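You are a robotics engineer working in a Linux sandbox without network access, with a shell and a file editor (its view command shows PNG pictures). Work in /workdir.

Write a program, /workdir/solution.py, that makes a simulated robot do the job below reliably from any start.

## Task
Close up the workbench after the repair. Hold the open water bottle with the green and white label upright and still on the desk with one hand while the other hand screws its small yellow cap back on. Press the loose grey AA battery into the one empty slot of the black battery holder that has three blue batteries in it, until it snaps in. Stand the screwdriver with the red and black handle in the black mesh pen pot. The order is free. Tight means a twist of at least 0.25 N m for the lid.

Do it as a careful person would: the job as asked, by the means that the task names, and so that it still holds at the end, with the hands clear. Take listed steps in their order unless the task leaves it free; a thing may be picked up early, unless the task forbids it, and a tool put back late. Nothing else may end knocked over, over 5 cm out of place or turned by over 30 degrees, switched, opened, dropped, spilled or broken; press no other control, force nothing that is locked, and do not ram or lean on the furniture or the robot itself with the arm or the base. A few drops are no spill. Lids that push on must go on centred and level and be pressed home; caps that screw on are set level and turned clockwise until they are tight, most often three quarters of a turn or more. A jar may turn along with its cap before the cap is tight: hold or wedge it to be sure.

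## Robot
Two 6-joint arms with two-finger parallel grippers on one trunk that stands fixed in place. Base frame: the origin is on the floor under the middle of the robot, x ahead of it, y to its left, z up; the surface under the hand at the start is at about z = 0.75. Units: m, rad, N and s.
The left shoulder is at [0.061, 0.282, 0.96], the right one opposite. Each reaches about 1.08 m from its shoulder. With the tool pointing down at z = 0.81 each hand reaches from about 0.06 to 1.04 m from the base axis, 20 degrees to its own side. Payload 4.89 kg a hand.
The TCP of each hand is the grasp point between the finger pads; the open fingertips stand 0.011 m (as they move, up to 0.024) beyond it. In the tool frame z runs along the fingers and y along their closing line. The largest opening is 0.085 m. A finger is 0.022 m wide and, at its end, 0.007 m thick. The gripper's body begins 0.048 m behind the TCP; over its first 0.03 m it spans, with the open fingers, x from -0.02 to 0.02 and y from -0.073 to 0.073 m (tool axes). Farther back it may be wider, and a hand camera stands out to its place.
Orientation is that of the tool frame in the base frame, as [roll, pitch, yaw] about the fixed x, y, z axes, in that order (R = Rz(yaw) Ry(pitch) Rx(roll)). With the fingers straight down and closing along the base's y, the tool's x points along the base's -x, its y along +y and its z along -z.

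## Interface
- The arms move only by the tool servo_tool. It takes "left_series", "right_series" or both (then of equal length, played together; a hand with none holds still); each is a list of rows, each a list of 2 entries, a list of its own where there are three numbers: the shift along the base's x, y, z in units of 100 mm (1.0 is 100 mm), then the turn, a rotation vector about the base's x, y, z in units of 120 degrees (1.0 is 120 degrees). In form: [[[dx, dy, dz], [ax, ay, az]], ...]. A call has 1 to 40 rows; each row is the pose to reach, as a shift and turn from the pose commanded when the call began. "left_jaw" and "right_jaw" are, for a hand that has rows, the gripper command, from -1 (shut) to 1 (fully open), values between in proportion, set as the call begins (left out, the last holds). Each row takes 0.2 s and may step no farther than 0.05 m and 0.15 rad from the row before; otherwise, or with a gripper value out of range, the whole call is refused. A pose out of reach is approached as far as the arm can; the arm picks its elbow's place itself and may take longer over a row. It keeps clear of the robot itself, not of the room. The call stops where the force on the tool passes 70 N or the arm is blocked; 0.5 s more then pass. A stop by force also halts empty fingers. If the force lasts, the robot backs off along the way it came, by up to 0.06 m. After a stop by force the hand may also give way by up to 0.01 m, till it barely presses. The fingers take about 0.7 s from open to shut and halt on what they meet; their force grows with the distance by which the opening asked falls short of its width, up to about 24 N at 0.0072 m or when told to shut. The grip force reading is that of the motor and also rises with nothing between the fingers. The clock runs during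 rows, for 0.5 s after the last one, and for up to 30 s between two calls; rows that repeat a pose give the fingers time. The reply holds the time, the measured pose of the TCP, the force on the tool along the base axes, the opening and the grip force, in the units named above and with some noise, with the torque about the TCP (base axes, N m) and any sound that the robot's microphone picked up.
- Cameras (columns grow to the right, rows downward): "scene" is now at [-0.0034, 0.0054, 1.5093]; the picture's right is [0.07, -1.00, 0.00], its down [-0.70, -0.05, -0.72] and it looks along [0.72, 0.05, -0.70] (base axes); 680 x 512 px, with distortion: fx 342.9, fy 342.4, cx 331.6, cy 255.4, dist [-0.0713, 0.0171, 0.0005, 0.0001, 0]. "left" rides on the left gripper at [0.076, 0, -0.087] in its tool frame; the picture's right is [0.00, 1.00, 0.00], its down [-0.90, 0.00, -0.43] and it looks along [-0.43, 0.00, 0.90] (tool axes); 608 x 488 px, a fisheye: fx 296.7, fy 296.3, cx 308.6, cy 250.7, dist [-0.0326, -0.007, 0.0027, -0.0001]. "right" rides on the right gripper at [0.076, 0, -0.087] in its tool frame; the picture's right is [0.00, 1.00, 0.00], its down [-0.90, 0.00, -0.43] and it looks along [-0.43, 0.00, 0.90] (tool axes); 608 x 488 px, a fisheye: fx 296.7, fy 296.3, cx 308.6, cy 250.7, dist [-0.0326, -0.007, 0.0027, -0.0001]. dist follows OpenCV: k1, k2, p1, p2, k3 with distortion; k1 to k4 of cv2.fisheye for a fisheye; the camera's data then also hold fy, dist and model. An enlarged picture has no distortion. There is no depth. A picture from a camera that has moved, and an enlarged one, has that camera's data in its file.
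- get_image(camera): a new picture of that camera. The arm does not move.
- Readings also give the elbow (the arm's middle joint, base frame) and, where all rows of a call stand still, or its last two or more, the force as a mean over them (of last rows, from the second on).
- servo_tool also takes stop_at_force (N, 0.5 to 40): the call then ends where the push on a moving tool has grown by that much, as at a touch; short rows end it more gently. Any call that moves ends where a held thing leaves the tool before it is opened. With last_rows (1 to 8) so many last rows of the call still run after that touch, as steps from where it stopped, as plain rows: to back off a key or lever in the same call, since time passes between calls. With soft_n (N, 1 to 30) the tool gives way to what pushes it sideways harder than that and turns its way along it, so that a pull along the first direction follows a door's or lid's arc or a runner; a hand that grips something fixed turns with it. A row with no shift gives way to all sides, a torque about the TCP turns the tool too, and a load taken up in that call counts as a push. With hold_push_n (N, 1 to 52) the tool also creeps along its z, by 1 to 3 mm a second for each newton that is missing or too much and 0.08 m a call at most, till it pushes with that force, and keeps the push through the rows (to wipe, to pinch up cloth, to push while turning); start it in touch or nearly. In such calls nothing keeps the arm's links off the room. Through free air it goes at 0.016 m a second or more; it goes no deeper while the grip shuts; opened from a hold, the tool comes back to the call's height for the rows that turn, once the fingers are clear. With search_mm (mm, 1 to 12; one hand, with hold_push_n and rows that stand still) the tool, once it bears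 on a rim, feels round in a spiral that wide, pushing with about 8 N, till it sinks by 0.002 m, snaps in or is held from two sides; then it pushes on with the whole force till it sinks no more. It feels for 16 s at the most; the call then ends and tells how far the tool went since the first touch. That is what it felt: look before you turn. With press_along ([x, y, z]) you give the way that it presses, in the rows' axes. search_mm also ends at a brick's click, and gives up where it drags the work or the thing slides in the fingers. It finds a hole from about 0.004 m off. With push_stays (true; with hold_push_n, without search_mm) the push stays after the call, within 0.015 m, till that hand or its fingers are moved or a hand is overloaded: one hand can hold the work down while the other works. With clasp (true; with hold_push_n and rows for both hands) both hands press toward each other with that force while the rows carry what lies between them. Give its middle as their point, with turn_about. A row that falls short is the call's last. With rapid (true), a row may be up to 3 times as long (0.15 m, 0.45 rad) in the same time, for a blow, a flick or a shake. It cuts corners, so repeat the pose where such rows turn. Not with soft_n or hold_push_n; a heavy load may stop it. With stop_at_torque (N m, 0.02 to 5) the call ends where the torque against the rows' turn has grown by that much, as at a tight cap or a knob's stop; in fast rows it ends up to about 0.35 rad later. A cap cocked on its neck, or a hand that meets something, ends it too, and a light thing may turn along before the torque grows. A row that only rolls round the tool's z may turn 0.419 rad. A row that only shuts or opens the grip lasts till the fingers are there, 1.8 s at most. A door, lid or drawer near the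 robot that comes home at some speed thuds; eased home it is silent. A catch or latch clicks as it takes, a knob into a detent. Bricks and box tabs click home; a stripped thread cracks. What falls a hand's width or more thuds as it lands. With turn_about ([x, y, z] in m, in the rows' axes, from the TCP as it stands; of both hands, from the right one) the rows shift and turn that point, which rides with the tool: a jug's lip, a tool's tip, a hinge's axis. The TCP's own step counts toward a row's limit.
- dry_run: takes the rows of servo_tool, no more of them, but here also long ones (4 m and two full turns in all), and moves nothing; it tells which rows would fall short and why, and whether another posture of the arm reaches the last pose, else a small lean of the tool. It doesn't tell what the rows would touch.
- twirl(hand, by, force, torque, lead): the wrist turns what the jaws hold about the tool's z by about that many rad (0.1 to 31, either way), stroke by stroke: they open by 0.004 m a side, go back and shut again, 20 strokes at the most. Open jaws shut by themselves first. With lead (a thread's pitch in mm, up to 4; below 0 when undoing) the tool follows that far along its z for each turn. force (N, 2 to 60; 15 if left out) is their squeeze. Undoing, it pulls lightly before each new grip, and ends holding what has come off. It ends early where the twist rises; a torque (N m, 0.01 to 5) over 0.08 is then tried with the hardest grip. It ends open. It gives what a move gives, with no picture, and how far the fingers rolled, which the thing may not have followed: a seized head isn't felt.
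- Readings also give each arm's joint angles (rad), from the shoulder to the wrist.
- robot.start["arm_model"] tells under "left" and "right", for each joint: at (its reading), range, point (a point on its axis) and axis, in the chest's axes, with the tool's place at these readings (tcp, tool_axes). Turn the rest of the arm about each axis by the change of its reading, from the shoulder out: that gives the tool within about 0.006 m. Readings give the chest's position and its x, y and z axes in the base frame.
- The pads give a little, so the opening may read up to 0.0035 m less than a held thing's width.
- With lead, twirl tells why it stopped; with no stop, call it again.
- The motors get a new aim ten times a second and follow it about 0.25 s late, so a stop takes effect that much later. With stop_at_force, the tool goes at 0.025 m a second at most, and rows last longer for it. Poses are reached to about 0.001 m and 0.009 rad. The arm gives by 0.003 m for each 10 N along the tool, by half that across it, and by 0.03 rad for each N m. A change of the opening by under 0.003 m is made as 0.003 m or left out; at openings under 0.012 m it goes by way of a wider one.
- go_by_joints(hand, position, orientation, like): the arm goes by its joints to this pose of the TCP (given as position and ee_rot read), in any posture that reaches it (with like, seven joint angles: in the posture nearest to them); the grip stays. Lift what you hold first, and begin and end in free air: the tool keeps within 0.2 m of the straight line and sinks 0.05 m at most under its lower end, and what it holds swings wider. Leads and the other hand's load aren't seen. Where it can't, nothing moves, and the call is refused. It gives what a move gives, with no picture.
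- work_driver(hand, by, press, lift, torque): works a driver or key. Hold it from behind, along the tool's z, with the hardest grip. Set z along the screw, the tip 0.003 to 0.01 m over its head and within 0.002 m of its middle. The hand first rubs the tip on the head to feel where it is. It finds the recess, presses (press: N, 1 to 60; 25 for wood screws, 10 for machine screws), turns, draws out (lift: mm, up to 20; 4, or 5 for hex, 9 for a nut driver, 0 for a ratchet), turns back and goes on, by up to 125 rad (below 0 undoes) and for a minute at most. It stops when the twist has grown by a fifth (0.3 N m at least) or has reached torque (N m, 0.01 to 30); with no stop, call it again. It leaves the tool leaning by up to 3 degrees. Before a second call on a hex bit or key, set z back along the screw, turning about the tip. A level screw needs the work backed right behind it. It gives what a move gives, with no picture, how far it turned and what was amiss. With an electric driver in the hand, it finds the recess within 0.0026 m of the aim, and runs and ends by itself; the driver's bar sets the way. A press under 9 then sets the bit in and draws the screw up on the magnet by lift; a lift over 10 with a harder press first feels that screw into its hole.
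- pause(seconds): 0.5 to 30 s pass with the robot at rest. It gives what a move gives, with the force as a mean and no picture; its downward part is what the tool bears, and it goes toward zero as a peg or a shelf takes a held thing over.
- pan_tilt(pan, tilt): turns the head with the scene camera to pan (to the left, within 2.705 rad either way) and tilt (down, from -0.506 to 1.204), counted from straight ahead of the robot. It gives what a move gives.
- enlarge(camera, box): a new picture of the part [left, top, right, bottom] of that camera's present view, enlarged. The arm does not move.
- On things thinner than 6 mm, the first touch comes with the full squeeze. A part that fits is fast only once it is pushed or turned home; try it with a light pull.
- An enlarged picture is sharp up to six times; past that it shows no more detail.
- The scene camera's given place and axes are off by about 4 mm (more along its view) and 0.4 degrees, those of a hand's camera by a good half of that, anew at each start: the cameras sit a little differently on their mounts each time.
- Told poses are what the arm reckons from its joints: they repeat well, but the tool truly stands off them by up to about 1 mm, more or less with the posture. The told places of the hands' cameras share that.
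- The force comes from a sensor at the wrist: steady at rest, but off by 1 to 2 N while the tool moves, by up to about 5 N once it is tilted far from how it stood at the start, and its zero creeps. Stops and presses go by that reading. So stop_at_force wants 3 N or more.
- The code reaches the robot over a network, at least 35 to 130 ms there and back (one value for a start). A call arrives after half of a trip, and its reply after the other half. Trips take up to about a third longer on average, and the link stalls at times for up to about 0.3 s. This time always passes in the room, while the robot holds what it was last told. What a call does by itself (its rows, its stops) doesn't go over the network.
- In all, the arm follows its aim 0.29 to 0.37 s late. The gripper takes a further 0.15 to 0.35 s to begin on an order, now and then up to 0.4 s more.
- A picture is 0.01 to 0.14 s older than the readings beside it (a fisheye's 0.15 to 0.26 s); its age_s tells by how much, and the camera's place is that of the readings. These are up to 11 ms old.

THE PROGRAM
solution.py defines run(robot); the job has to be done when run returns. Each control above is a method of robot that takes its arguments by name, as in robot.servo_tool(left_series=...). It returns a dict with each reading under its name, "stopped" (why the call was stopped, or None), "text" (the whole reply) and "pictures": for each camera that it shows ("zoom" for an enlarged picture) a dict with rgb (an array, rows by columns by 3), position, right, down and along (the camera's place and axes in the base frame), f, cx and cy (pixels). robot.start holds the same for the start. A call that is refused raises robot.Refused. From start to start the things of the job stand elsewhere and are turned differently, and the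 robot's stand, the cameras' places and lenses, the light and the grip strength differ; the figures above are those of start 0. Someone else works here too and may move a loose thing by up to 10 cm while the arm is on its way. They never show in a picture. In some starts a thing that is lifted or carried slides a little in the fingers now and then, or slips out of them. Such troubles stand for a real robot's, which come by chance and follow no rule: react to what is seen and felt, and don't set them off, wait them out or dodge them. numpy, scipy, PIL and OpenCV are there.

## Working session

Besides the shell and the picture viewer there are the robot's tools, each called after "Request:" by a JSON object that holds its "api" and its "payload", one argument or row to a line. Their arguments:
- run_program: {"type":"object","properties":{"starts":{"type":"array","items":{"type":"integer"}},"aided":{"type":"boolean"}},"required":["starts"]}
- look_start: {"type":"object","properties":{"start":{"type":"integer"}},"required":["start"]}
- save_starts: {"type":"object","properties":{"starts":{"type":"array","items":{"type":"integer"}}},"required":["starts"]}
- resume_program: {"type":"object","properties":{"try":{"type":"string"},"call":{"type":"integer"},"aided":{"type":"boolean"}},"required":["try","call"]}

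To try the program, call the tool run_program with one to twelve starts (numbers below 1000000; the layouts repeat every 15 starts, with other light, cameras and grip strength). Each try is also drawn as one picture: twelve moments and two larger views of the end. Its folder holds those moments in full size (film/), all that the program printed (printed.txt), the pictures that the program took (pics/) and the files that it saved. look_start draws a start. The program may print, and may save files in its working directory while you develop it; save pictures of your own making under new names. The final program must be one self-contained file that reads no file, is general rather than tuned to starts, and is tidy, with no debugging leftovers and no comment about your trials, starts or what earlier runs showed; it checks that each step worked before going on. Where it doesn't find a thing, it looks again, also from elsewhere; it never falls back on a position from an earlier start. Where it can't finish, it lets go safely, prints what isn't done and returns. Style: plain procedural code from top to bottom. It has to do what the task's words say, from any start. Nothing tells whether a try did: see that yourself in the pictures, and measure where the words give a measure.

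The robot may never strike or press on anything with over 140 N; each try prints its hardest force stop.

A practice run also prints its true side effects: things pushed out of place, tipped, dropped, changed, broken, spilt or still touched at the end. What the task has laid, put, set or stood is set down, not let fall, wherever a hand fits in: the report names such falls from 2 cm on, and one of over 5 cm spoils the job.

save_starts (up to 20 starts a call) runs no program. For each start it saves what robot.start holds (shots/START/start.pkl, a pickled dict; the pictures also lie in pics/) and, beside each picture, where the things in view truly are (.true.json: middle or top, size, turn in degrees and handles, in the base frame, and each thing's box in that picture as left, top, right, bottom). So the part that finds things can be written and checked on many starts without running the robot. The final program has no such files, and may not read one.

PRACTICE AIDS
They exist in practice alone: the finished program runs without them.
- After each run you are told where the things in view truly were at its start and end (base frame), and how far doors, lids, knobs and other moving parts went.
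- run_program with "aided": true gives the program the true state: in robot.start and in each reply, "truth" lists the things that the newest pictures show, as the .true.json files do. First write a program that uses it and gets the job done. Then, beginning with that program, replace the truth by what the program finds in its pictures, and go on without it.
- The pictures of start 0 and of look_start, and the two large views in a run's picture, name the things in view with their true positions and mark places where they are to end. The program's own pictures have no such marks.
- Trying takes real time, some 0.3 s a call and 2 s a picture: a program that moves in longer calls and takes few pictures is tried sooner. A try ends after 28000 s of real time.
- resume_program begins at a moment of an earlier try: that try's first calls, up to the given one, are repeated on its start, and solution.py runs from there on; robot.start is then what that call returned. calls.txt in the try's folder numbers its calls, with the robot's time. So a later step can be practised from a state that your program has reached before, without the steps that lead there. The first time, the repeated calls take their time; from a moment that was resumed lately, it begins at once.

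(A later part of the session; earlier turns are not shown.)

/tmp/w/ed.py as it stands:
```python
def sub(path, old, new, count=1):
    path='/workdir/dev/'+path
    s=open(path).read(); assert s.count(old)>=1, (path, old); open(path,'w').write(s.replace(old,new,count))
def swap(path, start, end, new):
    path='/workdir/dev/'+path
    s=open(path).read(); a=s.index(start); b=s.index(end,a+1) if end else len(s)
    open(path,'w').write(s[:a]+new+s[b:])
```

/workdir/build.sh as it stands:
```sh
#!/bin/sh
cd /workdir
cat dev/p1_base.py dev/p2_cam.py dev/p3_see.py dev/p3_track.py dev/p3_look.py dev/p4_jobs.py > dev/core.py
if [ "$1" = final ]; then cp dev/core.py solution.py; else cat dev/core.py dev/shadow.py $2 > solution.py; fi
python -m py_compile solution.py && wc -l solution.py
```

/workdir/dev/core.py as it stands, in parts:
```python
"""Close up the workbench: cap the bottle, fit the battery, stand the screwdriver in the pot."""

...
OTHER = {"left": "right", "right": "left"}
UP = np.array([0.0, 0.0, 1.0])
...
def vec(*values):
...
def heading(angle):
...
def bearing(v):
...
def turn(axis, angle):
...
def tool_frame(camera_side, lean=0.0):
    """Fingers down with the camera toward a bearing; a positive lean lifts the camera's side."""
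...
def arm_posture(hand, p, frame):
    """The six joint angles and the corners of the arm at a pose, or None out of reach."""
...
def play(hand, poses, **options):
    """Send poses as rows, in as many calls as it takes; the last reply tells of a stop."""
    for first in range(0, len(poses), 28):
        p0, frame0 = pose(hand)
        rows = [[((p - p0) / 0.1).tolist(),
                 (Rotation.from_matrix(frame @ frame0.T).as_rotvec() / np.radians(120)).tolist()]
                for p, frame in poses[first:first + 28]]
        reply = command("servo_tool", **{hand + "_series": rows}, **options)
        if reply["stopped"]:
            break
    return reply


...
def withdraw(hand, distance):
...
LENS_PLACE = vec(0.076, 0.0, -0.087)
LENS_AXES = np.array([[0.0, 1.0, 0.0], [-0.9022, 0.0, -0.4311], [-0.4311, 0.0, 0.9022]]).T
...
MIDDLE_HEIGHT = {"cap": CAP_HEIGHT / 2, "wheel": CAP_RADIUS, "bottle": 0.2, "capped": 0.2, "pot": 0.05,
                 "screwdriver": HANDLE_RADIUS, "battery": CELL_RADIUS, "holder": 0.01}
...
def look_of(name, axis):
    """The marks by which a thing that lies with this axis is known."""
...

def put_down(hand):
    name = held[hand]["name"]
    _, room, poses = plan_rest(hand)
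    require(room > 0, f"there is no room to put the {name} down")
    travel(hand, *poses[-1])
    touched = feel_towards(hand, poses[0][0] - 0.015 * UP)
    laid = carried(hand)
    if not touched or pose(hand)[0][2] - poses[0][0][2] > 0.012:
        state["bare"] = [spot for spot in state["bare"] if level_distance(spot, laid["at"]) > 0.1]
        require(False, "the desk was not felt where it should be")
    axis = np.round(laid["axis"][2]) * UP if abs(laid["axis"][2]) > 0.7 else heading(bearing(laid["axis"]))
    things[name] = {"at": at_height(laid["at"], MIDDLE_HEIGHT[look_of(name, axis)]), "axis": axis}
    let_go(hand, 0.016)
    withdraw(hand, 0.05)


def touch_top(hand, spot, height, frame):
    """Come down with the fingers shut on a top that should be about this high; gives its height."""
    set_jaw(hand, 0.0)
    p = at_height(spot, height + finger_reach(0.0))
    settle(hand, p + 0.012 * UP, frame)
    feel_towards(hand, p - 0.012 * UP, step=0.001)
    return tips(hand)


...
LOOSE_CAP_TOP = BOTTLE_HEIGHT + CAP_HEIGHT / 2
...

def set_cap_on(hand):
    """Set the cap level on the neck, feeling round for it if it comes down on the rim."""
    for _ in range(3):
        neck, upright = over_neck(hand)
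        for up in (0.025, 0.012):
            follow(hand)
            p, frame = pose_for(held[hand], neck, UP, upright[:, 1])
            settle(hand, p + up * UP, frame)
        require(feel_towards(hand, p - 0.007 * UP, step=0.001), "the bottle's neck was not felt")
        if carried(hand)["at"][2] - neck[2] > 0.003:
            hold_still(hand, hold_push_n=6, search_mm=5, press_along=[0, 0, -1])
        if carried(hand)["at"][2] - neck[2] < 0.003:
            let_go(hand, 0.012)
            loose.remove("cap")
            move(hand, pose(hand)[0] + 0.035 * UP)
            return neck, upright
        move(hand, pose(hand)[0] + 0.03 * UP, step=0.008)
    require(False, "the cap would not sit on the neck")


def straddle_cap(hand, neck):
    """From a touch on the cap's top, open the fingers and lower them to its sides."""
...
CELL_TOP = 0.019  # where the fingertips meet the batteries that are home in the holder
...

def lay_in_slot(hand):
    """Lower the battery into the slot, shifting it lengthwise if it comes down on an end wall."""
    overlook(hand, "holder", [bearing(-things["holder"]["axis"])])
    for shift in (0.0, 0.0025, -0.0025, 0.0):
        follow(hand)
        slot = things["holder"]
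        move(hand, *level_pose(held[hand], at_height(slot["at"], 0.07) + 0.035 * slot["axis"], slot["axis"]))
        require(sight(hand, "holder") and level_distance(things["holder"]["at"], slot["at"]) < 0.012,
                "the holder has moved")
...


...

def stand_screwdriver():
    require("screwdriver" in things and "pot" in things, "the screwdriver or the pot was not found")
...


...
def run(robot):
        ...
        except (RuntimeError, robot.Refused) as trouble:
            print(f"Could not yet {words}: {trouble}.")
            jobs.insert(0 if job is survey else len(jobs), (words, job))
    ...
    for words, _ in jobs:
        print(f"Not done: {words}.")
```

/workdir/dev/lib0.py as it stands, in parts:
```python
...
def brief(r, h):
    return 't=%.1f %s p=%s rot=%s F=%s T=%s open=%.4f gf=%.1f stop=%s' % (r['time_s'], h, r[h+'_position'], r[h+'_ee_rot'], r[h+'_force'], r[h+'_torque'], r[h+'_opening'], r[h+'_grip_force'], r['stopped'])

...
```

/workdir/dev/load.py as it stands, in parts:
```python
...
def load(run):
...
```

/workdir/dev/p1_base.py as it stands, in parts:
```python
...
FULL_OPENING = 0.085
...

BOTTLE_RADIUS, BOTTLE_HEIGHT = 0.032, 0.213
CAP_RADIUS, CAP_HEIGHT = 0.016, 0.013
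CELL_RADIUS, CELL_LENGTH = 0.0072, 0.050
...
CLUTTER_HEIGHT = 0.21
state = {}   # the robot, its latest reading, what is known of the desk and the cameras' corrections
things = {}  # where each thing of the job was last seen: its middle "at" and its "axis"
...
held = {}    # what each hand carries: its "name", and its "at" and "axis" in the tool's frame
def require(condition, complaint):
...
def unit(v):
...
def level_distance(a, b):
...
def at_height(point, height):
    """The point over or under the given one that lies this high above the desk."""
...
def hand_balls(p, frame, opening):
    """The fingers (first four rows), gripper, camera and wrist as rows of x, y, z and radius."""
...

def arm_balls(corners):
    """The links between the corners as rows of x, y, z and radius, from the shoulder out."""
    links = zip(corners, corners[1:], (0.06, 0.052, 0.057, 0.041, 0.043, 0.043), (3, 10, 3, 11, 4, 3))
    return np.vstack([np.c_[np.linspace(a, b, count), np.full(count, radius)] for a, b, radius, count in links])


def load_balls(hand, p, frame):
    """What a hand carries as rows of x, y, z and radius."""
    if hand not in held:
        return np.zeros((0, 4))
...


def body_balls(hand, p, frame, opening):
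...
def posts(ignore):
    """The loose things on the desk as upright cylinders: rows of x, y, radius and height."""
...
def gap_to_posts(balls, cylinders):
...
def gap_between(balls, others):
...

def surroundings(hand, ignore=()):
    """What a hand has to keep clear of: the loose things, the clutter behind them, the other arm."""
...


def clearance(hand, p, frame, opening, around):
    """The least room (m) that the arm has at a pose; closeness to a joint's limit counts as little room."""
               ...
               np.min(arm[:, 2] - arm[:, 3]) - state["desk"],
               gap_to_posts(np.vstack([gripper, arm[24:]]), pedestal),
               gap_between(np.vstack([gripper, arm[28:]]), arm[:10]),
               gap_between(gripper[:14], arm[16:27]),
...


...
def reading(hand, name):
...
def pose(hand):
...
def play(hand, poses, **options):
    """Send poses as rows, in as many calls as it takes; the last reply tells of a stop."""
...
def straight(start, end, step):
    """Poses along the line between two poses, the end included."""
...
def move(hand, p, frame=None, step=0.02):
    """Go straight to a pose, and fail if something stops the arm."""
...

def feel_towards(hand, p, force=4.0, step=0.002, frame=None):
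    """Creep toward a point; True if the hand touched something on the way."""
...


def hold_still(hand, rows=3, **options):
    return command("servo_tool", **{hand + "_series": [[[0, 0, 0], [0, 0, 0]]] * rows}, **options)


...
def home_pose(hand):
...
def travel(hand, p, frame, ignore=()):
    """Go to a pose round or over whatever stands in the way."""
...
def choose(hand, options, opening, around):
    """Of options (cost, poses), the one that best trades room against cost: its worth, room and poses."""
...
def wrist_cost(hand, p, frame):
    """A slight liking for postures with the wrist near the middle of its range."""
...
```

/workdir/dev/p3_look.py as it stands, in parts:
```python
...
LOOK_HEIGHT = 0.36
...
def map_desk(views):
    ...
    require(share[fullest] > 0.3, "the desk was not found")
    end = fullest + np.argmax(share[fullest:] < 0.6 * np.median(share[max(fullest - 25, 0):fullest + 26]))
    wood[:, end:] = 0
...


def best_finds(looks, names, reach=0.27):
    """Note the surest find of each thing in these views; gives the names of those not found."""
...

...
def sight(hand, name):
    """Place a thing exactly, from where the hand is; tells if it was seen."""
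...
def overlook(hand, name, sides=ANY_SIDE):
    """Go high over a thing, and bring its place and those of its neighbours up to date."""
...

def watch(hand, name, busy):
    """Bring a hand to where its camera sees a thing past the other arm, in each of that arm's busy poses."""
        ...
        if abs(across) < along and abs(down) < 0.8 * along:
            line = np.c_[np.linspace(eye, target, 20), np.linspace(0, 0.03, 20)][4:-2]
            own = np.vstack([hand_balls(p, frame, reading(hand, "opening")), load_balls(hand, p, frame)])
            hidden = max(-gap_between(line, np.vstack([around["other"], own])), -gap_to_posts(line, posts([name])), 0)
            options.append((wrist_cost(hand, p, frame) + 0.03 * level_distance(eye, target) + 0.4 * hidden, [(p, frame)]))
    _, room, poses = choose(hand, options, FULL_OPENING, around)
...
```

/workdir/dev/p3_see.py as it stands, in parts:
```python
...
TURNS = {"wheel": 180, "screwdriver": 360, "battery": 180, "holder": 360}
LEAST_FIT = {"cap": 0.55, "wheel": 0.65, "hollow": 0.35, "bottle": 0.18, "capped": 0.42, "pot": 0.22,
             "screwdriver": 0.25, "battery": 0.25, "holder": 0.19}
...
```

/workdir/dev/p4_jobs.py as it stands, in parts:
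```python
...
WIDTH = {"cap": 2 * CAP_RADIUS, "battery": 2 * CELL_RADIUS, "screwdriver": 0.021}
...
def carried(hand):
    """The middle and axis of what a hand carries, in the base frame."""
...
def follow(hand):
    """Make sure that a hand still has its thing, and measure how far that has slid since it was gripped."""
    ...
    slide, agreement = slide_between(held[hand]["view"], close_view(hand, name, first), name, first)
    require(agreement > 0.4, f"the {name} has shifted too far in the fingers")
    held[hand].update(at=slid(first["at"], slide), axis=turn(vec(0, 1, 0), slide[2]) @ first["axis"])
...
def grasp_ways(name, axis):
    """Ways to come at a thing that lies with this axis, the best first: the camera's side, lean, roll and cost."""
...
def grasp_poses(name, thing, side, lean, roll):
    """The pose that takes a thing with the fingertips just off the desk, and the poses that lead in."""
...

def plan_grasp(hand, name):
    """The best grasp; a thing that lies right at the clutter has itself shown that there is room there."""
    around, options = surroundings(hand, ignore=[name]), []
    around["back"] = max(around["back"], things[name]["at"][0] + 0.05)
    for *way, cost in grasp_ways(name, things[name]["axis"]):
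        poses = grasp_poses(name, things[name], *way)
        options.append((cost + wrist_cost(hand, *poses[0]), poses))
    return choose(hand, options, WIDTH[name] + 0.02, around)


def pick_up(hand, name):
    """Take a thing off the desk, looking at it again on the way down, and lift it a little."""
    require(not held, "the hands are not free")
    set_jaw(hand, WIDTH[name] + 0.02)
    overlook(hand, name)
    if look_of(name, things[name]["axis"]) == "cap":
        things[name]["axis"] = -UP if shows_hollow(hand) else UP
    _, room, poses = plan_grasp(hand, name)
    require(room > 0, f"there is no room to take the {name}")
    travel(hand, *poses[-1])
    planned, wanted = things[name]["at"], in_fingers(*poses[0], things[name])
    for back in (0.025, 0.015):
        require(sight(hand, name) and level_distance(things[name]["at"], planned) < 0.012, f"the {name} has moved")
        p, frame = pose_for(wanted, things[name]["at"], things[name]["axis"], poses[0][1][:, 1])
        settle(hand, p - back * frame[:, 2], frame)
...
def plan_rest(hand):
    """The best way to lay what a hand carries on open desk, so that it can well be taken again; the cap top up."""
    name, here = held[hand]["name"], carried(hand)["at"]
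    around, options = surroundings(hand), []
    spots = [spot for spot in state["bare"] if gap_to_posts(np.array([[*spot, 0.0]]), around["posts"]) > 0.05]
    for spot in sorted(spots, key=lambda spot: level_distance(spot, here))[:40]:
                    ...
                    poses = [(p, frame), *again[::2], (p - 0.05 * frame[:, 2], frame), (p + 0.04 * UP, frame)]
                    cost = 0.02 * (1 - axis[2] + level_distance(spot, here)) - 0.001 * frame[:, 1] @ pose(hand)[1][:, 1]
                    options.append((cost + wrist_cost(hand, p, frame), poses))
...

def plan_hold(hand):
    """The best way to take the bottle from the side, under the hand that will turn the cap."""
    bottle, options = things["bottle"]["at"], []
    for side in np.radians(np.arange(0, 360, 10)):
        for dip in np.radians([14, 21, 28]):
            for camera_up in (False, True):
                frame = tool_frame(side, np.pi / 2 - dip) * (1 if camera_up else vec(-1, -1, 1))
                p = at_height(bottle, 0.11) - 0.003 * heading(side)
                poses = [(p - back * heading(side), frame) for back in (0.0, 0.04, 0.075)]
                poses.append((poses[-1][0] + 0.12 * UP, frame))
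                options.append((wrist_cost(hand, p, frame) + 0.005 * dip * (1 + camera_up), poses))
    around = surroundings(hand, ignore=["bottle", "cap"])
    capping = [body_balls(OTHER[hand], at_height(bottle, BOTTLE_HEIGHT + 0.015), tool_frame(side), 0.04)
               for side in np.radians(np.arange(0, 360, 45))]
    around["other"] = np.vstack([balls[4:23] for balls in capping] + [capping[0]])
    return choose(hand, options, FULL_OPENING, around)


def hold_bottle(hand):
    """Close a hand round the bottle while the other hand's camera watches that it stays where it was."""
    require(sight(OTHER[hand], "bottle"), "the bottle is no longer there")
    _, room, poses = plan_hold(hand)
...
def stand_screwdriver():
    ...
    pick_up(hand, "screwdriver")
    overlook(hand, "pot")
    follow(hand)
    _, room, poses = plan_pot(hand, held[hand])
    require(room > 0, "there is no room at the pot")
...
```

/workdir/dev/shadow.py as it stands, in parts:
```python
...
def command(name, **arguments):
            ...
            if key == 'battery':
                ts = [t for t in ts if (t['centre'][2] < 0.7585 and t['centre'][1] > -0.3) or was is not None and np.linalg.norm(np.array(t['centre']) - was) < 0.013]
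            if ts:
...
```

```bash
cd /workdir && python - <<'E'
import sys; sys.path.insert(0,'/tmp/w')
from ed import *
swap('p1_base.py','def arm_balls','def load_balls','''def arm_balls(corners):
    """The links as rows of x, y, z and radius, from the shoulder out; the motors' housings overhang their corners."""
    links = zip(corners, corners[1:], (0, 0, 0.035, 0, 0.025, 0.028), (0.06, 0.052, 0.062, 0.041, 0.045, 0.047),
                (3, 10, 3, 11, 4, 3))
    return np.vstack([np.c_[np.linspace(a + overhang * unit(a - b), b, count), np.full(count, radius)]
                      for a, b, overhang, radius, count in links])


''')
sub('p1_base.py','''
BOTTLE_RADIUS, BOTTLE_HEIGHT''','''MAST = np.array([[-0.03, 0.0, 0.04, 1.0]])  # the pole that bears the head: x, y, radius and height

BOTTLE_RADIUS, BOTTLE_HEIGHT''')
sub('p1_base.py','''               gap_to_posts(np.vstack([gripper, arm[24:]]), pedestal),
''','''               gap_to_posts(arm, MAST),
               gap_to_posts(np.vstack([gripper, arm[24:]]), pedestal),
''')
swap('p1_base.py','def feel_towards','def hold_still','''def feel_towards(hand, p, force=4.0, step=0.002):
    """Creep toward a point; True if the hand touched something on the way. An arm that is blocked goes back."""
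    start = pose(hand)
    stopped = play(hand, straight(start, (p, start[1]), step), stop_at_force=force)["stopped"]
    if stopped and "blocked" in stopped:
        move(hand, *start)
        require(False, f"the {hand} arm was blocked")
    return bool(stopped)


''')
swap('p3_look.py','''    end = fullest + np.argmax''','def best_finds','''    bare = share > 0.45 * np.median(share[max(fullest - 25, 0):fullest + 26])
    front, end = fullest - np.argmin(bare[fullest::-1]), fullest + np.argmin(bare[fullest:]) - 2
    rows = np.flatnonzero(wood[:, front:end].mean(axis=1) > 0.4)
    require(len(rows) > 150 and end - front > 60, "the desk has no free stretch")
    state.update(back=grid[0, end, 0], strip=(grid[rows[0], 0, 1] + 0.14, grid[rows[-1], 0, 1] - 0.07),
                 bare=grid[rows[0] + 30:rows[-1] - 30:17, front + 30:end - 25:15].reshape(-1, 3))


''')
sub('p3_see.py','"pot": 0.22,','"pot": 0.2,')
sub('p4_jobs.py','require(agreement > 0.4,','require(agreement > 0.2,')
swap('p4_jobs.py','def plan_grasp','def pick_up','''def plan_grasp(hand, name):
    """The best grasp; for a thing that lies right at the clutter, one that reaches as little over its edge as it can."""
    around, options = surroundings(hand, ignore=[name]), []
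    for *way, cost in grasp_ways(name, things[name]["axis"]):
        poses = grasp_poses(name, things[name], *way)
        options.append((cost + wrist_cost(hand, *poses[0]), poses))
    for beyond in (0.05, 0.085, 0.13):
        around["back"] = max(state["back"], things[name]["at"][0] + beyond)
        worth, room, poses = choose(hand, options, WIDTH[name] + 0.02, around)
        if room > 0:
            break
    return worth - (around["back"] - state["back"]), room, poses


def come_down(hand, name, poses):
    """Go to where a grasp begins; if it reaches over the clutter's edge, then from above and by feel."""
    if clearance(hand, *poses[0], reading(hand, "opening"), surroundings(hand, ignore=[name])) > 0:
        return travel(hand, *poses[-1])
    travel(hand, at_height(poses[-1][0], CLUTTER_HEIGHT + 0.05), poses[-1][1])
    for p, _ in poses[:0:-1]:
        require(not feel_towards(hand, p, force=5.0, step=0.005), f"the hand met something over the {name}")


''')
sub('p4_jobs.py','''    travel(hand, *poses[-1])
    planned, wanted''','''    come_down(hand, name, poses)
    planned, wanted''')
sub('p4_jobs.py','''cost = 0.02 * (1 - axis[2] + level_distance(spot, here)) - 0.001 * frame[:, 1] @ pose(hand)[1][:, 1]''',
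 '''cost = 0.02 * (1 - axis[2]) + 0.05 * level_distance(spot, here) - 0.001 * frame[:, 1] @ closing''')
sub('p4_jobs.py','''    name, here = held[hand]["name"], carried(hand)["at"]
    around, options = surroundings(hand), []
    spots''','''    name, here, closing = held[hand]["name"], carried(hand)["at"], pose(hand)[1][:, 1]
    around, options = surroundings(hand), []
    spots''')
sub('p4_jobs.py','''    overlook(hand, "pot")
    follow(hand)
    _, room''','''    watch(hand, "pot", [])
    require(sight(hand, "pot"), "the pot is no longer there")
    follow(hand)
    _, room''')
sub('p3_look.py','np.linspace(0, 0.03, 20)][4:-2]','np.linspace(0, 0.045, 20)][3:-2]')
sub('p3_look.py','+ 0.4 * hidden,','+ 0.6 * hidden,')
sub('shadow.py',' and t[\'centre\'][1] > -0.3)',')')
E
grep -n "frame=" dev/p4_jobs.py; ./build.sh; ls dev; ls shots/0 shots/0/*; grep -h "map_desk" runs/020_*/dev.txt | cut -c1-90
```

```text
1564 solution.py
brief.sh
core.py
data.py
lib0.py
load.py
mont.py
p1_base.py
p2_cam.py
p3_aided.py
p3_look.py
p3_see.py
p3_track.py
p4_jobs.py
shadow.py
t_ik.py
t_plan.py
t_redetect.py
t_stats.py
t_track.py
win.sh
x_head.py
shots/0/start.pkl

shots/0:
pics
start.pkl

shots/0/pics:
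000_left.json
000_left.png
000_left.true.json
000_right.json
000_right.png
000_right.true.json
000_scene.json
000_scene.png
000_scene.true.json
  25.9 map_desk (np.float64(0.57), array([-0.56,  0.18]), 75, {'left': array([-0.02,  0.07
  25.8 map_desk (np.float64(0.514), array([-0.56,  0.27]), 74, {'left': array([ 0.02, -0.0
  25.5 map_desk (np.float64(0.52), array([-0.56,  0.22]), 50, {'left': array([0.01, 0.03])
  25.9 map_desk (np.float64(0.52), array([-0.56,  0.23]), 49, {'left': array([-0.01, -0.03
  25.0 map_desk (np.float64(0.518), array([-0.56,  0.22]), 50, {'left': array([-0.06,  0.0
  24.0 map_desk (np.float64(0.466), array([-0.56,  0.23]), 44, {'left': array([-0.01,  0.0
  25.4 map_desk (np.float64(0.516), array([-0.56,  0.22]), 72, {'left': array([-0.01,  0.0
  26.5 map_desk (np.float64(0.562), array([-0.56,  0.23]), 83, {'left': array([-0.02,  0.0
  25.1 map_desk (np.float64(0.67), array([-0.56,  0.27]), 21, {'left': array([0.01, 0.01])
  24.8 map_desk (np.float64(0.66), array([-0.56,  0.27]), 93, {'left': array([-0.01,  0.05
  25.2 map_desk (np.float64(0.47), array([-0.56,  0.23]), 62, {'left': array([0.02, 0.01])
  25.2 map_desk (np.float64(0.664), array([-0.56,  0.27]), 85, {'left': array([ 0.04, -0.0
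```

```bash
cd /workdir && python - <<'E'
import sys; sys.path.insert(0,'/tmp/w')
from ed import *
sub('shadow.py',"if (t['centre'][2] < 0.7585)","if (t['centre'][2] < 0.7585 and t['centre'][1] > -0.3)")
E
./build.sh; cat dev/t_plan.py; cat dev/data.py
```

```text
1564 solution.py
import pickle, time, json, sys
src=''.join(open('/workdir/dev/'+f).read() for f in ('p1_base.py','p2_cam.py','p4_jobs.py')); exec(src)
OFF={0:(0,0),1:(-.1,-.1),2:(0,0),3:(-.15,0),4:(-.15,-.05),5:(-.15,-.05),6:(-.15,-.05),7:(-.2,-.05),8:(-.15,-.05),9:(-.2,-.05),10:(-.1,-.05),11:(0,0),12:(0,0),13:(-.2,-.05),14:(0,0)}
def setpose(h,p,R,o=0.085):
    state['reading'][h+'_position']=p; state['reading'][h+'_ee_rot']=Rotation.from_matrix(R).as_euler('xyz'); state['reading'][h+'_opening']=o
def load(s):
    off=OFF[s]; state.update(desk=0.75,back=0.66+off[0],reading={}); things.clear()
    for h in HANDS: setpose(h,*home_pose(h))
    T={t['name']:t for t in json.load(open(f'/workdir/shots/{s}/pics/000_scene.true.json'))['things']}
    things['battery'] = {'at': vec(0.57 + off[0], 0.23 + off[1], 0.757), 'axis': vec(0, -1, 0)}
    things['cap'] = {'at': vec(0.51 + off[0], -0.01 + off[1], 0.7565)}
    things['bottle']={'at':vec(*T['water bottle']['centre'])}; things['pot']={'at':vec(*T['pen pot']['centre'])}
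    t=T['cross-head screwdriver']; things['screwdriver']={'at':vec(*t['centre']),'axis':-heading(np.radians(t['yaw']))}
if __name__=='__main__':
  np.set_printoptions(precision=2,suppress=True)
  for s in range(15):
    load(s); t=time.time(); out='%2d '%s
    for h in HANDS:
        w,room,poses=plan_hold(h); z=poses[0][1][:,2]
        out+='%s hold %.3f az %4.0f dip %2.0f up %d | '%(h[0],room,np.degrees(bearing(z)),-np.degrees(np.arcsin(z[2])),poses[0][1][2,0]>0)
    for h,n in (('right','cap'),('left','cap'),('left','battery'),('right','screwdriver')):
        w,room,poses=plan_grasp(h,n); out+='%s %s %.3f lean %3.0f | '%(h[0],n[:3],room,np.degrees(np.arcsin(poses[0][1][2,0])))
    p,R=poses[0]; held={'at':R.T@(things[n]['at']-p),'axis':R.T@things[n]['axis']}
    w,room,poses=plan_pot(h,held); out=out[:3]+out[out.index('r scr'):]+' worth %.3f %.3f'%(screwdriver_worth('left'),screwdriver_worth('right'))
    print(out,'pot %.3f'%room,poses[0][1][:,2],'%.1fs'%(time.time()-t))
import pickle, glob, cv2, numpy as np, sys
exec(open('/workdir/dev/p1_base.py').read()); exec(open('/workdir/dev/p2_cam.py').read())
state.update(desk=0.75, back=0.5, mount={c: np.zeros(6) for c in ('left', 'right', 'scene')})
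OFF = {0:(0,0),2:(0,0),11:(0,0),12:(0,0),14:(0,0),1:(-.1,-.1),3:(-.15,0),4:(-.15,-.05),5:(-.15,-.05),6:(-.15,-.05),8:(-.15,-.05),7:(-.2,-.05),9:(-.2,-.05),13:(-.2,-.05),10:(-.1,-.05)}
NAMES = {'bottle': 'water bottle', 'cap': 'lid', 'pot': 'pen pot', 'screwdriver': 'cross-head screwdriver', 'battery': 'AA battery', 'holder': "spare holder's second slot"}
RIGID = True
def entries(run, *tags):
    L = pickle.load(open(run + '/log.pkl', 'rb'))
    for e in L:
        if not tags or e['tag'] in tags:
            e['file'] = '%s/v%03d_%s.png' % (run, e['n'], e['tag'])
            e['view']['rgb'] = cv2.imread(e['file'])[:, :, ::-1].copy()
            e['start'] = int(run.split('start')[1]); e['off'] = np.array(OFF[e['start'] % 15])
            cam = e['view']['camera']
            if cam != 'scene' and RIGID:
                p, fr = e['poses'][cam]
                e['view']['eye'], e['view']['axes'] = p + fr @ LENS_PLACE, fr @ LENS_AXES
            yield e
def truth(e, name, near=None):
    ts = [t for t in e['truth'] if t['name'] == NAMES[name]]
    if near is not None:
        ts.sort(key=lambda t: np.linalg.norm(np.array(t['centre']) - near))
    return ts[0] if ts else None
def corrected(view, mount):
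    return dict(view, eye=view['eye'] + view['axes'] @ mount[:3], axes=view['axes'] @ turn(mount[3:6], 1.0))
def save(path, tiles, cols, w=320):
    ims = []
    for t in tiles:
        t = np.asarray(t)
        if t.dtype != np.uint8: t = np.clip(t * 255, 0, 255).astype(np.uint8)
        if t.ndim == 2: t = np.dstack([t] * 3)
        ims.append(cv2.resize(t, (w, int(round(t.shape[0] * w / t.shape[1]))), interpolation=cv2.INTER_AREA))
    h = max(i.shape[0] for i in ims)
    W = np.zeros((h * ((len(ims) + cols - 1) // cols), w * cols, 3), np.uint8)
    for k, i in enumerate(ims):
        W[h * (k // cols):h * (k // cols) + i.shape[0], w * (k % cols):w * (k % cols + 1)] = i
    cv2.imwrite(path, W[:, :, ::-1])
exec(open('/workdir/dev/p3_see.py').read())
def true_pose(e, name):
    """Where the thing lies in the untouched scene of this view."""
    off = vec(*e['off'], 0)
    if name == 'holder': return vec(0.9217, 0.3727, 0.76) + off, 122
    if name == 'battery':
        t = truth(e, name, vec(0.57, 0.23, 0.757) + off)
        if t is None or t['centre'][2] > 0.7585 or t['centre'][0] > 0.66 + off[0]: return vec(0.57, 0.23, 0.757) + off, -90
    t = truth(e, name, vec(0.57, 0.23, 0.757) + off if name == 'battery' else None)
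    if t is None: return (vec(0.51, -0.01, 0.7565) + off, 0) if name == 'cap' else (None, None)
    return np.array(t['centre'], float), t['yaw'] + 180 * (name == 'screwdriver')
def responses(view, name, at, angle, pitch=0.0005):
    border = int(SPAN[name] / pitch) + 1
    xs, ys = np.meshgrid(*[np.arange(-border, border + 1) * pitch * 1000] * 2)
    u, v = xs * np.cos(angle) + ys * np.sin(angle), ys * np.cos(angle) - xs * np.sin(angle)
    out = []
    for colour, height, inside, outside, c in MARKS[name]:
        flat = np.nan_to_num(level_map(view, colours(view)[colour], at, border, pitch, height / 1000))
        A = flat[inside(u, v) > 0]
        if outside:
            B = flat[outside(u, v) > 0]
            d = A.mean() - B.mean()
            out.append((d, d / np.sqrt(d * d + 2 * A.var() + 2 * B.var() + 1e-9)))
        else: out.append((A.mean(), 1))
    return np.array(out)
def crop(view, at, height, r=0.06):
    c = project(view, at_height(at, height)); k = int(r * view['f'][0] / np.linalg.norm(at_height(at, height) - view['eye']))
    return cv2.resize(cv2.getRectSubPix(view['rgb'], (2 * k, 2 * k), (float(c[0]), float(c[1]))), (160, 160), interpolation=cv2.INTER_CUBIC)
```

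```bash
mkdir -p /tmp/w && cd /workdir && cat > dev/t_sim.py <<'E'
# kinematic stand-in: runs the job's planning with faked senses. t_sim.py first last [v]
import sys, json, time, traceback, os, builtins
os.environ['OMP_NUM_THREADS']='1'; os.environ['OPENBLAS_NUM_THREADS']='1'
exec(open('/workdir/dev/core.py').read())
OFF={0:(0,0),1:(-.1,-.1),2:(0,0),3:(-.15,0),4:(-.15,-.05),5:(-.15,-.05),6:(-.15,-.05),7:(-.2,-.05),8:(-.15,-.05),9:(-.2,-.05),10:(-.1,-.05),11:(0,0),12:(0,0),13:(-.2,-.05),14:(0,0)}
W={}; SAID=[]; V=len(sys.argv)>3
def print(*a):
    SAID.append(' '.join(map(str,a)))
    if V: builtins.print(*a)
class Robot:
    class Refused(Exception): pass
def setpose(h,p,R):
    state['reading'][h+'_position']=p; state['reading'][h+'_ee_rot']=Rotation.from_matrix(R).as_euler('xyz')
RAD={'bottle':0.033,'pot':0.042,'cap':0.017,'battery':0.025,'screwdriver':0.07}
def pts(n,t):
    k={'battery':0.02,'screwdriver':0.065}.get(n,0); r={'battery':0.008,'screwdriver':0.01}.get(n,RAD[n])
    return np.array([t['at']+s*k*t['axis'] for s in np.linspace(-1,1,7)]),r
def free(n,t,margin):
    P,r=pts(n,t); ox,oy=W['off']
    if P[:,0].min()<0.39+ox+r or P[:,0].max()>0.665+ox-r or P[:,1].max()>0.35+oy-r: return False
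    for m,u in W['T'].items():
        if m!=n and m!='holder' and u['at'][2]<0.96 and m not in W['gone']:
            Q,q=pts(m,u)
            if np.linalg.norm(P[:,None,:2]-Q[:,:2],axis=2).min()<r+q+margin: return False
    return True
def scatter(n,at,far,turned,margin):
    rng=W['rng']
    for _ in range(200):
        axis=W['T'][n]['axis']
        if turned: axis=heading(rng.uniform(0,6.3)) if n!='cap' else [UP,-UP,-UP,heading(rng.uniform(0,6.3))][rng.integers(4)]
        t={'at':at_height(at+heading(rng.uniform(0,6.3))*rng.uniform(0.0 if turned else 0.04,far),MIDDLE_HEIGHT[look_of(n,axis)]),'axis':axis}
        if free(n,t,margin): W['T'][n]=t; break
    print('EVENT','slip' if turned else 'move',n,np.round(W['T'][n]['at'][:2]-W['off'],3),np.round(W['T'][n]['axis'],1))
def command(name,**a):
    r=state['reading']; r['stopped']=None; W['calls']+=1
    if name=='servo_tool':
        h='left' if 'left_series' in a else 'right'; p,fr=pose(h); rows=a[h+'_series']
        p2=p+np.array(rows[-1][0])*0.1; fr2=turn(np.array(rows[-1][1]),np.radians(120))@fr
        if arm_posture(h,p2,fr2) is None: print('OUT OF REACH')
        setpose(h,p2,fr2)
        if h in W['in']:
            n,at,ax=W['in'][h]
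            if p2[2]>0.93 and W['slips'].get(n,0)>0:
                W['slips'][n]-=1; del W['in'][h]; W['gone'].discard(n); r[h+'_opening']=0.0; scatter(n,W['T'][n]['at'],0.12,True,0.002)
        if h+'_jaw' in a:
            o=(a[h+'_jaw']+1)/2*0.085
            if h in W['in'] and o>WIDTH[W['in'][h][0]]:
                n,at,ax=W['in'].pop(h); t={'at':p+fr@at,'axis':fr@ax}
                if t['at'][2]<0.771 and t['at'][0]<0.7+W['off'][0]:
                    ax=t['axis']; t['axis']=np.round(ax[2])*UP if abs(ax[2])>0.7 else heading(bearing(ax)); W['T'][n]=t; W['gone'].discard(n)
            near=[n for n in WIDTH if n not in W['gone'] and np.linalg.norm(W['T'][n]['at']-0.05*W['T'][n]['axis']*(n=='screwdriver')-p)<0.03]
            if o==0 and near:
                n=near[0]; t=W['T'][n]; W['in'][h]=(n,fr.T@(t['at']-p),fr.T@t['axis']); W['gone'].add(n); o=WIDTH[n]
            if h==state['steady']: o=max(o,0.062)
            r[h+'_opening']=o; r[h+'_grip_force']=20 if h in W['in'] else 0
    return r
def hand_view(hand,point,radius): return {'camera':hand,'eye':pose(hand)[0]}
def head_view(*a): return {'camera':'scene'}
def balance(*a): pass
def close_view(*a): return None
def slide_between(*a): return np.zeros(4),1.0
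def shows_hollow(h): return W['T']['cap']['axis'][2]<0
def red_over_pot(h): return True
def rim_darkness(view,end,out):
    h=list(W['in'])[0]; return 0.5*(out@(pose(h)[1]@W['in'][h][2])<0)
def detect(view,name,middle,reach,look=None):
    t=W['T'][name]
    if name in W['gone'] or np.abs(t['at']-middle)[:2].max()>reach+0.004: return 0.0,None
    axis=t['axis']
    if name in ('cap','battery') and name in things and axis@things[name]['axis']<0: axis=-axis
    return 2.0,{'at':t['at'].copy(),'axis':axis}
_feel=feel_towards
def feel_towards(hand,p,force=4.0,step=0.002):
    who=sys._getframe(1).f_code.co_name
    up={'put_down':0.015,'set_cap_on':0.007,'lay_in_slot':0.0045,'stand_screwdriver':0.015,'touch_top':0.012}.get(who,0)
    _feel(hand,p+up*UP); return up>0
def screw_cap_down(hand,neck,frame):
    touch_top(hand,neck,LOOSE_CAP_TOP,frame); straddle_cap(hand,neck); withdraw(hand,0.07)
def press_home(hand):
    touch_top(hand,things['holder']['at'],CELL_TOP,tool_frame(bearing(-things['holder']['axis']))); withdraw(hand,0.012)
def map_desk(v):
    ox,oy=W['off']; xs=np.arange(0.385+ox+0.06,0.66+ox-0.05,0.03); ys=np.arange(-0.64,0.35+oy-0.06,0.034)
    state.update(back=0.662+ox,strip=(-0.56,0.28+oy),bare=np.array([[x,y,0.75] for y in ys for x in xs]))
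def fit_mount(*a): return np.zeros(6)
def mounted(v,m): return v
_survey=survey
def survey():
    _survey()
    if W['move']: n=W['move']; W['move']=None; scatter(n,W['T'][n]['at'],0.1,False,0.02)
for seed in range(int(sys.argv[1]),int(sys.argv[2])):
    s=seed%15; off=vec(*OFF[s],0); rng=np.random.default_rng(seed); SAID.clear()
    J={t['name']:t for t in json.load(open(f'/workdir/shots/{s}/pics/000_scene.true.json'))['things']}
    t=J['cross-head screwdriver']
    T={'battery':{'at':vec(0.57,0.23,0.757)+off,'axis':vec(0,-1,0)},'cap':{'at':vec(0.51,-0.01,0.7565)+off,'axis':UP},
       'bottle':{'at':vec(*J['water bottle']['centre'][:2],0.95),'axis':UP},'pot':{'at':vec(*J['pen pot']['centre']),'axis':UP},
       'screwdriver':{'at':vec(*t['centre']),'axis':-heading(np.radians(t['yaw']))},'holder':{'at':vec(0.9217,0.3727,0.76)+off,'axis':heading(np.radians(122))}}
    W.update(T=T,off=off[:2],rng=rng,gone=set(),calls=0,slips={},move=None); W['in']={}
    if seed>=15:
        if (seed//15)%2: W['move']=list(RAD)[rng.integers(5)]
        else: W['slips']={list(WIDTH)[rng.integers(3)]:1+(rng.random()<0.3)}
    R=Robot(); R.start={}; state['reading']=R.start
    for h,p in (('left',vec(.63,.29,1.13)),('right',vec(.54,-.155,1.118))):
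        setpose(h,p,tool_frame(np.pi)); R.start[h+'_opening']=0.085; R.start[h+'_grip_force']=0
    t0=time.time()
    try: run(R)
    except Exception: SAID.append('Not done CRASH '+traceback.format_exc()[-300:])
    bad=any(x.startswith('Not done') for x in SAID) or bool(held)
    short=[x.replace('Could not yet ','').replace('stand the screwdriver in the pot','S').replace('fit the battery','B').replace('cap the bottle','C') for x in SAID]
    builtins.print(seed,'L%d'%s,'FAIL' if bad else 'ok','%.0fs'%(time.time()-t0),' | '.join(dict.fromkeys(short)),flush=True)
E
(python dev/t_sim.py 0 8 > /tmp/w/s1 2>&1 &  python dev/t_sim.py 8 15 > /tmp/w/s2 2>&1; wait); cat /tmp/w/s1 /tmp/w/s2 | cut -c1-400
```

```text
0 L0 ok 1s 
1 L1 ok 1s 
2 L2 ok 1s 
3 L3 FAIL 6s C: the right hand has no clear way. | Not done: C.
4 L4 ok 1s 
5 L5 ok 1s 
6 L6 ok 1s 
7 L7 FAIL 2s B: the fingers missed the battery. | Not done: B.
8 L8 ok 1s 
9 L9 ok 1s 
10 L10 ok 1s 
11 L11 ok 1s 
12 L12 ok 1s 
13 L13 FAIL 6s C: the left hand has no clear way. | Not done: C.
14 L14 ok 1s 
```

```bash
cd /workdir && python - <<'E'
s=open('dev/t_sim.py').read()
s=s.replace("-p)<0.03]","-p)<0.045]")
s=s.replace("for seed in range(",'''_require=require
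def require(c,words):
    if not c:
        chain=[f.name for f in traceback.extract_stack()][2:-1]
        _require(False,words+' <'+'>'.join(chain[-4:]))
src=open('/workdir/dev/core.py').read(); a=src.index('def clearance'); body=src[a:src.index('\\n\\n\\n',a)].replace('def clearance','def terms').replace('return min(0.25','return (0.25'); exec(body)
TERM='joint posts clutter stand deskG deskA mast pedestal selfUp fingerFore camFore other'.split()
def why(hand,place,o,around):
    t=terms(hand,*place,o,around)
    return 'unreach' if np.isscalar(t) else '%s %.3f'%(TERM[int(np.argmin(t))],min(t))
_route=route
def route(hand,start,end,o,around,step):
    room,poses=_route(hand,start,end,o,around,step)
    if room<0 and V:
        builtins.print('  route',hand,np.round(start[0],2),np.round(start[1][:,2],2),why(hand,start,o,around),'->',np.round(end[0],2),np.round(end[1][:,2],2),why(hand,end,o,around),'other',np.round(pose(OTHER[hand])[0],2))
        builtins.print('   joints',*[np.round(arm_posture(hand,*x)[0],2) for x in (start,end) if arm_posture(hand,*x)])
        if poses:
            k=int(np.argmin([clearance(hand,*x,o,around) for x in poses])); builtins.print('   worst',k,len(poses),np.round(poses[k][0],2),why(hand,poses[k],o,around))
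    return room,poses
_choose=choose
def choose(hand,options,o,around):
    r=_choose(hand,options,o,around)
    if V and r[1]<(0.03 if sys.argv[3]=='vv' else 0.005): builtins.print('  choose',sys._getframe(1).f_code.co_name,hand,len(options),[why(hand,x,o,around) for x in r[2] or []],np.round(r[2][0][0],2) if r[2] else '',np.round(r[2][0][1][:,2],2) if r[2] else '')
    return r
for seed in range(''')
open('dev/t_sim.py','w').write(s)
E
python dev/t_sim.py 3 4 vv | head -20 | cut -c1-250;  python dev/t_sim.py 13 14 vv | head -20 | cut -c1-250; python dev/t_sim.py 7 8 vv | head -20 | cut -c1-250
```

```text
  choose plan_hold left 216 ['stand 0.014', 'stand 0.016', 'mast 0.015', 'other 0.030'] [ 0.45 -0.11  0.86] [ 0.87 -0.15 -0.47]
  choose plan_hold right 216 ['clutter 0.031', 'fingerFore 0.031', 'fingerFore 0.028', 'fingerFore 0.028'] [ 0.45 -0.11  0.86] [ 0.83 -0.3  -0.47]
  choose plan_hold right 216 ['clutter 0.031', 'fingerFore 0.031', 'fingerFore 0.028', 'fingerFore 0.028'] [ 0.45 -0.11  0.86] [ 0.83 -0.3  -0.47]
  route right [ 0.46 -0.36  1.15] [ 0.  0. -1.] other 0.081 -> [ 0.38 -0.08  0.98] [ 0.83 -0.3  -0.47] fingerFore 0.028 other [ 0.49 -0.16  1.11]
   joints [-0.19 -0.26  1.78  1.52  1.57 -0.19] [0.97 0.23 2.31 2.98 2.6  1.06]
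   worst 16 41 [ 0.43 -0.25  1.08] other -0.010
Could not yet cap the bottle: the right hand has no clear way <cap_bottle>hold_bottle>travel.
  choose plan_grasp left 14 ['clutter 0.023', 'clutter 0.023', 'clutter 0.023'] [0.42 0.23 0.78] [ 0.  0. -1.]
  choose plan_grasp left 24 ['mast 0.011', 'mast 0.015', 'mast 0.021'] [ 0.28 -0.27  0.78] [ 0.  0. -1.]
  choose plan_pot left 144 ['posts -0.021', 'posts -0.021', 'deskA -0.007', 'posts -0.013'] [ 0.47 -0.34  0.88] [ 0.64 -0.76 -0.14]
  choose plan_pot right 144 ['clutter 0.018', 'clutter 0.018', 'joint 0.020', 'joint 0.041'] [ 0.45 -0.35  0.88] [ 0.33  0.92 -0.21]
  choose plan_pot right 144 ['clutter 0.018', 'clutter 0.018', 'joint 0.020', 'joint 0.041'] [ 0.45 -0.35  0.88] [ 0.33  0.92 -0.21]
  choose plan_hold left 216 ['stand 0.014', 'stand 0.016', 'mast 0.015', 'other 0.030'] [ 0.45 -0.11  0.86] [ 0.87 -0.15 -0.47]
  choose plan_hold right 216 ['clutter 0.031', 'fingerFore 0.031', 'fingerFore 0.028', 'fingerFore 0.028'] [ 0.45 -0.11  0.86] [ 0.83 -0.3  -0.47]
  choose plan_hold right 216 ['clutter 0.031', 'fingerFore 0.031', 'fingerFore 0.028', 'fingerFore 0.028'] [ 0.45 -0.11  0.86] [ 0.83 -0.3  -0.47]
  route right [ 0.46 -0.36  1.15] [ 0.  0. -1.] other 0.081 -> [ 0.38 -0.08  0.98] [ 0.83 -0.3  -0.47] fingerFore 0.028 other [ 0.49 -0.16  1.11]
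   joints [-0.19 -0.26  1.78  1.52  1.57 -0.19] [0.97 0.23 2.31 2.98 2.6  1.06]
   worst 16 41 [ 0.43 -0.25  1.08] other -0.010
Could not yet cap the bottle: the right hand has no clear way <cap_bottle>hold_bottle>travel.
  choose plan_hold left 216 ['stand 0.014', 'stand 0.016', 'mast 0.015', 'other 0.030'] [ 0.45 -0.11  0.86] [ 0.87 -0.15 -0.47]
  choose plan_hold left 216 ['fingerFore 0.028', 'joint 0.029', 'stand 0.011', 'other 0.006'] [0.39 0.08 0.86] [ 0.76  0.44 -0.47]
  choose plan_hold right 216 ['stand 0.006', 'stand 0.007', 'stand 0.008', 'other 0.030'] [0.39 0.08 0.86] [ 0.44  0.76 -0.47]
  choose plan_hold left 216 ['fingerFore 0.028', 'joint 0.029', 'stand 0.011', 'other 0.006'] [0.39 0.08 0.86] [ 0.76  0.44 -0.47]
  route left [0.46 0.36 1.15] [ 0.  0. -1.] other 0.112 -> [0.33 0.05 0.98] [ 0.76  0.44 -0.47] joint 0.030 other [0.43 0.14 1.11]
   joints [-0.19 -0.26  1.78  1.52  1.57 -0.19] [1.12 0.2  2.12 2.18 2.65 1.73]
   worst 17 48 [0.41 0.25 1.09] other -0.054
Could not yet cap the bottle: the left hand has no clear way <cap_bottle>hold_bottle>travel.
  choose plan_grasp left 14 ['posts 0.011', 'clutter 0.023', 'clutter 0.023'] [0.37 0.18 0.78] [ 0.  0. -1.]
  choose plan_grasp left 24 ['stand 0.016', 'stand 0.026', 'stand 0.040'] [ 0.26 -0.19  0.78] [ 0.  0. -1.]
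  choose plan_pot left 144 ['deskA 0.002', 'stand 0.009', 'stand -0.008', 'mast 0.005'] [ 0.33 -0.44  0.88] [ 0.34 -0.92 -0.2 ]
  choose plan_hold left 216 ['fingerFore 0.028', 'joint 0.029', 'stand 0.011', 'other 0.006'] [0.39 0.08 0.86] [ 0.76  0.44 -0.47]
  choose plan_hold right 216 ['stand 0.006', 'stand 0.007', 'stand 0.008', 'other 0.030'] [0.39 0.08 0.86] [ 0.44  0.76 -0.47]
  choose plan_hold left 216 ['fingerFore 0.028', 'joint 0.029', 'stand 0.011', 'other 0.006'] [0.39 0.08 0.86] [ 0.76  0.44 -0.47]
  route left [0.46 0.36 1.15] [ 0.  0. -1.] other 0.112 -> [0.33 0.05 0.98] [ 0.76  0.44 -0.47] joint 0.030 other [0.43 0.14 1.11]
   joints [-0.19 -0.26  1.78  1.52  1.57 -0.19] [1.12 0.2  2.12 2.18 2.65 1.73]
   worst 17 48 [0.41 0.25 1.09] other -0.054
Could not yet cap the bottle: the left hand has no clear way <cap_bottle>hold_bottle>travel.
  choose plan_hold left 216 ['fingerFore 0.028', 'joint 0.029', 'stand 0.011', 'other 0.006'] [0.39 0.08 0.86] [ 0.76  0.44 -0.47]
  choose plan_hold right 216 ['stand 0.006', 'stand 0.007', 'stand 0.008', 'other 0.030'] [0.39 0.08 0.86] [ 0.44  0.76 -0.47]
  choose plan_hold left 216 ['fingerFore 0.028', 'joint 0.029', 'stand 0.011', 'other 0.006'] [0.39 0.08 0.86] [ 0.76  0.44 -0.47]
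  choose plan_grasp left 14 ['posts 0.012', 'clutter 0.023', 'clutter 0.023'] [0.37 0.21 0.77] [ 0.   -0.87 -0.5 ]
  choose plan_rest left 320 ['stand 0.026', 'posts 0.015', 'posts 0.047', 'mast 0.021', 'stand 0.026'] [0.28 0.05 0.77] [ 0.    0.87 -0.5 ]
  choose plan_grasp left 14 ['posts 0.015', 'posts 0.036', 'posts 0.047'] [0.28 0.07 0.78] [ 0.  0. -1.]
  choose plan_pot left 144 ['deskA 0.004', 'clutter 0.007', 'deskA 0.014', 'clutter 0.007'] [ 0.36 -0.46  0.88] [ 0.33 -0.92 -0.21]
7 L7 ok 2s 
```

```bash
cd /workdir && python - <<'E'
import sys; sys.path.insert(0,'/tmp/w')
from ed import *
swap('p1_base.py','def surroundings','def clearance','''def surroundings(hand, ignore=(), alone=False):
    """What a hand has to keep clear of: the loose things, the clutter behind them, the other arm (alone: at home)."""
    other = OTHER[hand]
    return {"posts": posts(ignore), "back": state["back"],
            "other": body_balls(other, *(home_pose(other) if alone else pose(other)), reading(other, "opening"))}


''')
swap('p4_jobs.py','def plan_hold','def hold_bottle','''def plan_hold(hand):
    """The best way to take the bottle from the side, under the hand that will turn the cap."""
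    bottle, options = things["bottle"]["at"], []
    turning = [body_balls(OTHER[hand], at_height(bottle, BOTTLE_HEIGHT + 0.015), tool_frame(side), 0.04)
               for side in np.radians(np.arange(0, 360, 45))]
    turning = np.vstack([balls[4:23] for balls in turning] + [turning[0]])
    for side in np.radians(np.arange(0, 360, 10)):
        for dip in np.radians([14, 21, 28]):
            for camera_up in (False, True):
                frame = tool_frame(side, np.pi / 2 - dip) * (1 if camera_up else vec(-1, -1, 1))
                p = at_height(bottle, 0.11) - 0.003 * heading(side)
                poses = [(p - back * heading(side), frame) for back in (0.0, 0.04, 0.075)]
                poses.append((poses[-1][0] + 0.12 * UP, frame))
                gap = gap_between(body_balls(hand, p, frame, FULL_OPENING), turning)
                if gap > 0.004:
                    cost = wrist_cost(hand, p, frame) + 0.005 * dip * (1 + camera_up) + max(0.025 - gap, 0)
                    options.append((cost, poses))
    return choose(hand, options, FULL_OPENING, surroundings(hand, ignore=["bottle", "cap"], alone=True))


''')
swap('p3_look.py','def watch',None,'''def watch(hand, name, busy=()):
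    """Bring a hand to where its camera sees a thing, out of the way of the other arm's coming (busy) poses."""
    target, other, around = things[name]["at"], OTHER[hand], surroundings(hand)
    screen = np.vstack([around["other"]] + [body_balls(other, *place, FULL_OPENING) for place in busy])
    _, coming = route(other, pose(other), (busy or [pose(other)])[-1], FULL_OPENING, surroundings(other, alone=True), 0.05)
    around["other"] = np.vstack([screen] + [body_balls(other, *place, FULL_OPENING) for place in (coming or [])[::2]])
    options = []
    for side, way, distance in np.mgrid[2.1:4.3:1.05, 0:6.2:np.pi / 6, 0.06:0.37:0.06].reshape(3, -1).T:
        p, frame = at_height(target + distance * heading(way), LOOK_HEIGHT), tool_frame(side)
        eye = p + frame @ LENS_PLACE
        across, down, along = (target - eye) @ frame @ LENS_AXES
        if abs(across) < along and abs(down) < 0.8 * along:
            line = np.c_[np.linspace(eye, target, 20), np.linspace(0, 0.045, 20)][3:-2]
            own = np.vstack([hand_balls(p, frame, reading(hand, "opening")), load_balls(hand, p, frame)])
            hidden = max(-gap_between(line, np.vstack([screen, own])), -gap_to_posts(line, posts([name])), 0)
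            options.append((wrist_cost(hand, p, frame) + 0.03 * level_distance(eye, target) + 0.6 * hidden, [(p, frame)]))
    _, room, poses = choose(hand, options, FULL_OPENING, around)
    require(room > 0, f"the {hand} hand has no place to watch the {name} from")
    travel(hand, *poses[0])
''')
sub('p4_jobs.py','watch(hand, "pot", [])','watch(hand, "pot")')
E
./build.sh; (python dev/t_sim.py 0 120 > /tmp/w/s1 2>&1 &  python dev/t_sim.py 120 240 > /tmp/w/s2 2>&1; wait); cat /tmp/w/s1 /tmp/w/s2 | grep -c " ok "; cat /tmp/w/s1 /tmp/w/s2 | grep FAIL | cut -c1-330
```

```text
1567 solution.py
231
60 L0 FAIL 3s EVENT slip cap [ 0.613 -0.014] [-0. -0. -1.] | C: the cap slipped out <cap_bottle>set_cap_on>follow. | C: there is no room to take the cap <cap_bottle>take_cap>pick_up. | Not done: C.
69 L9 FAIL 13s EVENT slip cap [ 0.509 -0.01 ] [-0. -0. -1.] | C: the cap slipped out <cap_bottle>set_cap_on>follow. | C: the cap would not lie top up <cap_bottle>take_cap. | Not done: C.
116 L11 FAIL 2s EVENT move pot [ 0.531 -0.31 ] [0. 0. 1.] | S: there is no room to take the screwdriver <stand_screwdriver>pick_up. | Not done: S.
122 L2 FAIL 2s EVENT slip screwdriver [ 0.512 -0.241] [-0.7  0.7  0. ] | S: the screwdriver slipped out <stand_screwdriver>follow. | S: there is no room to take the screwdriver <stand_screwdriver>pick_up. | Not done: S.
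157 L7 FAIL 13s EVENT slip cap [0.523 0.027] [-0. -0. -1.] | C: the cap slipped out <cap_bottle>set_cap_on>follow. | C: the cap would not lie top up <cap_bottle>take_cap. | Not done: C.
163 L13 FAIL 2s EVENT slip battery [0.579 0.202] [-0.9 -0.4  0. ] | B: the battery slipped out <fit_battery>lay_in_slot>follow. | B: there is no room to take the battery <fit_battery>take_battery>pick_up. | Not done: B.
183 L3 FAIL 3s EVENT slip screwdriver [ 0.535 -0.179] [-0.4 -0.9  0. ] | S: the screwdriver slipped out <stand_screwdriver>follow. | S: there is no room to take the screwdriver <stand_screwdriver>pick_up. | Not done: S.
219 L9 FAIL 13s EVENT slip cap [ 0.537 -0.012] [-0. -0. -1.] | C: the cap slipped out <cap_bottle>set_cap_on>follow. | C: the cap would not lie top up <cap_bottle>take_cap. | Not done: C.
224 L14 FAIL 2s EVENT slip screwdriver [ 0.518 -0.28 ] [-0.7 -0.7  0. ] | S: the screwdriver slipped out <stand_screwdriver>follow. | S: there is no room to take the screwdriver <stand_screwdriver>pick_up. | Not done: S.
```

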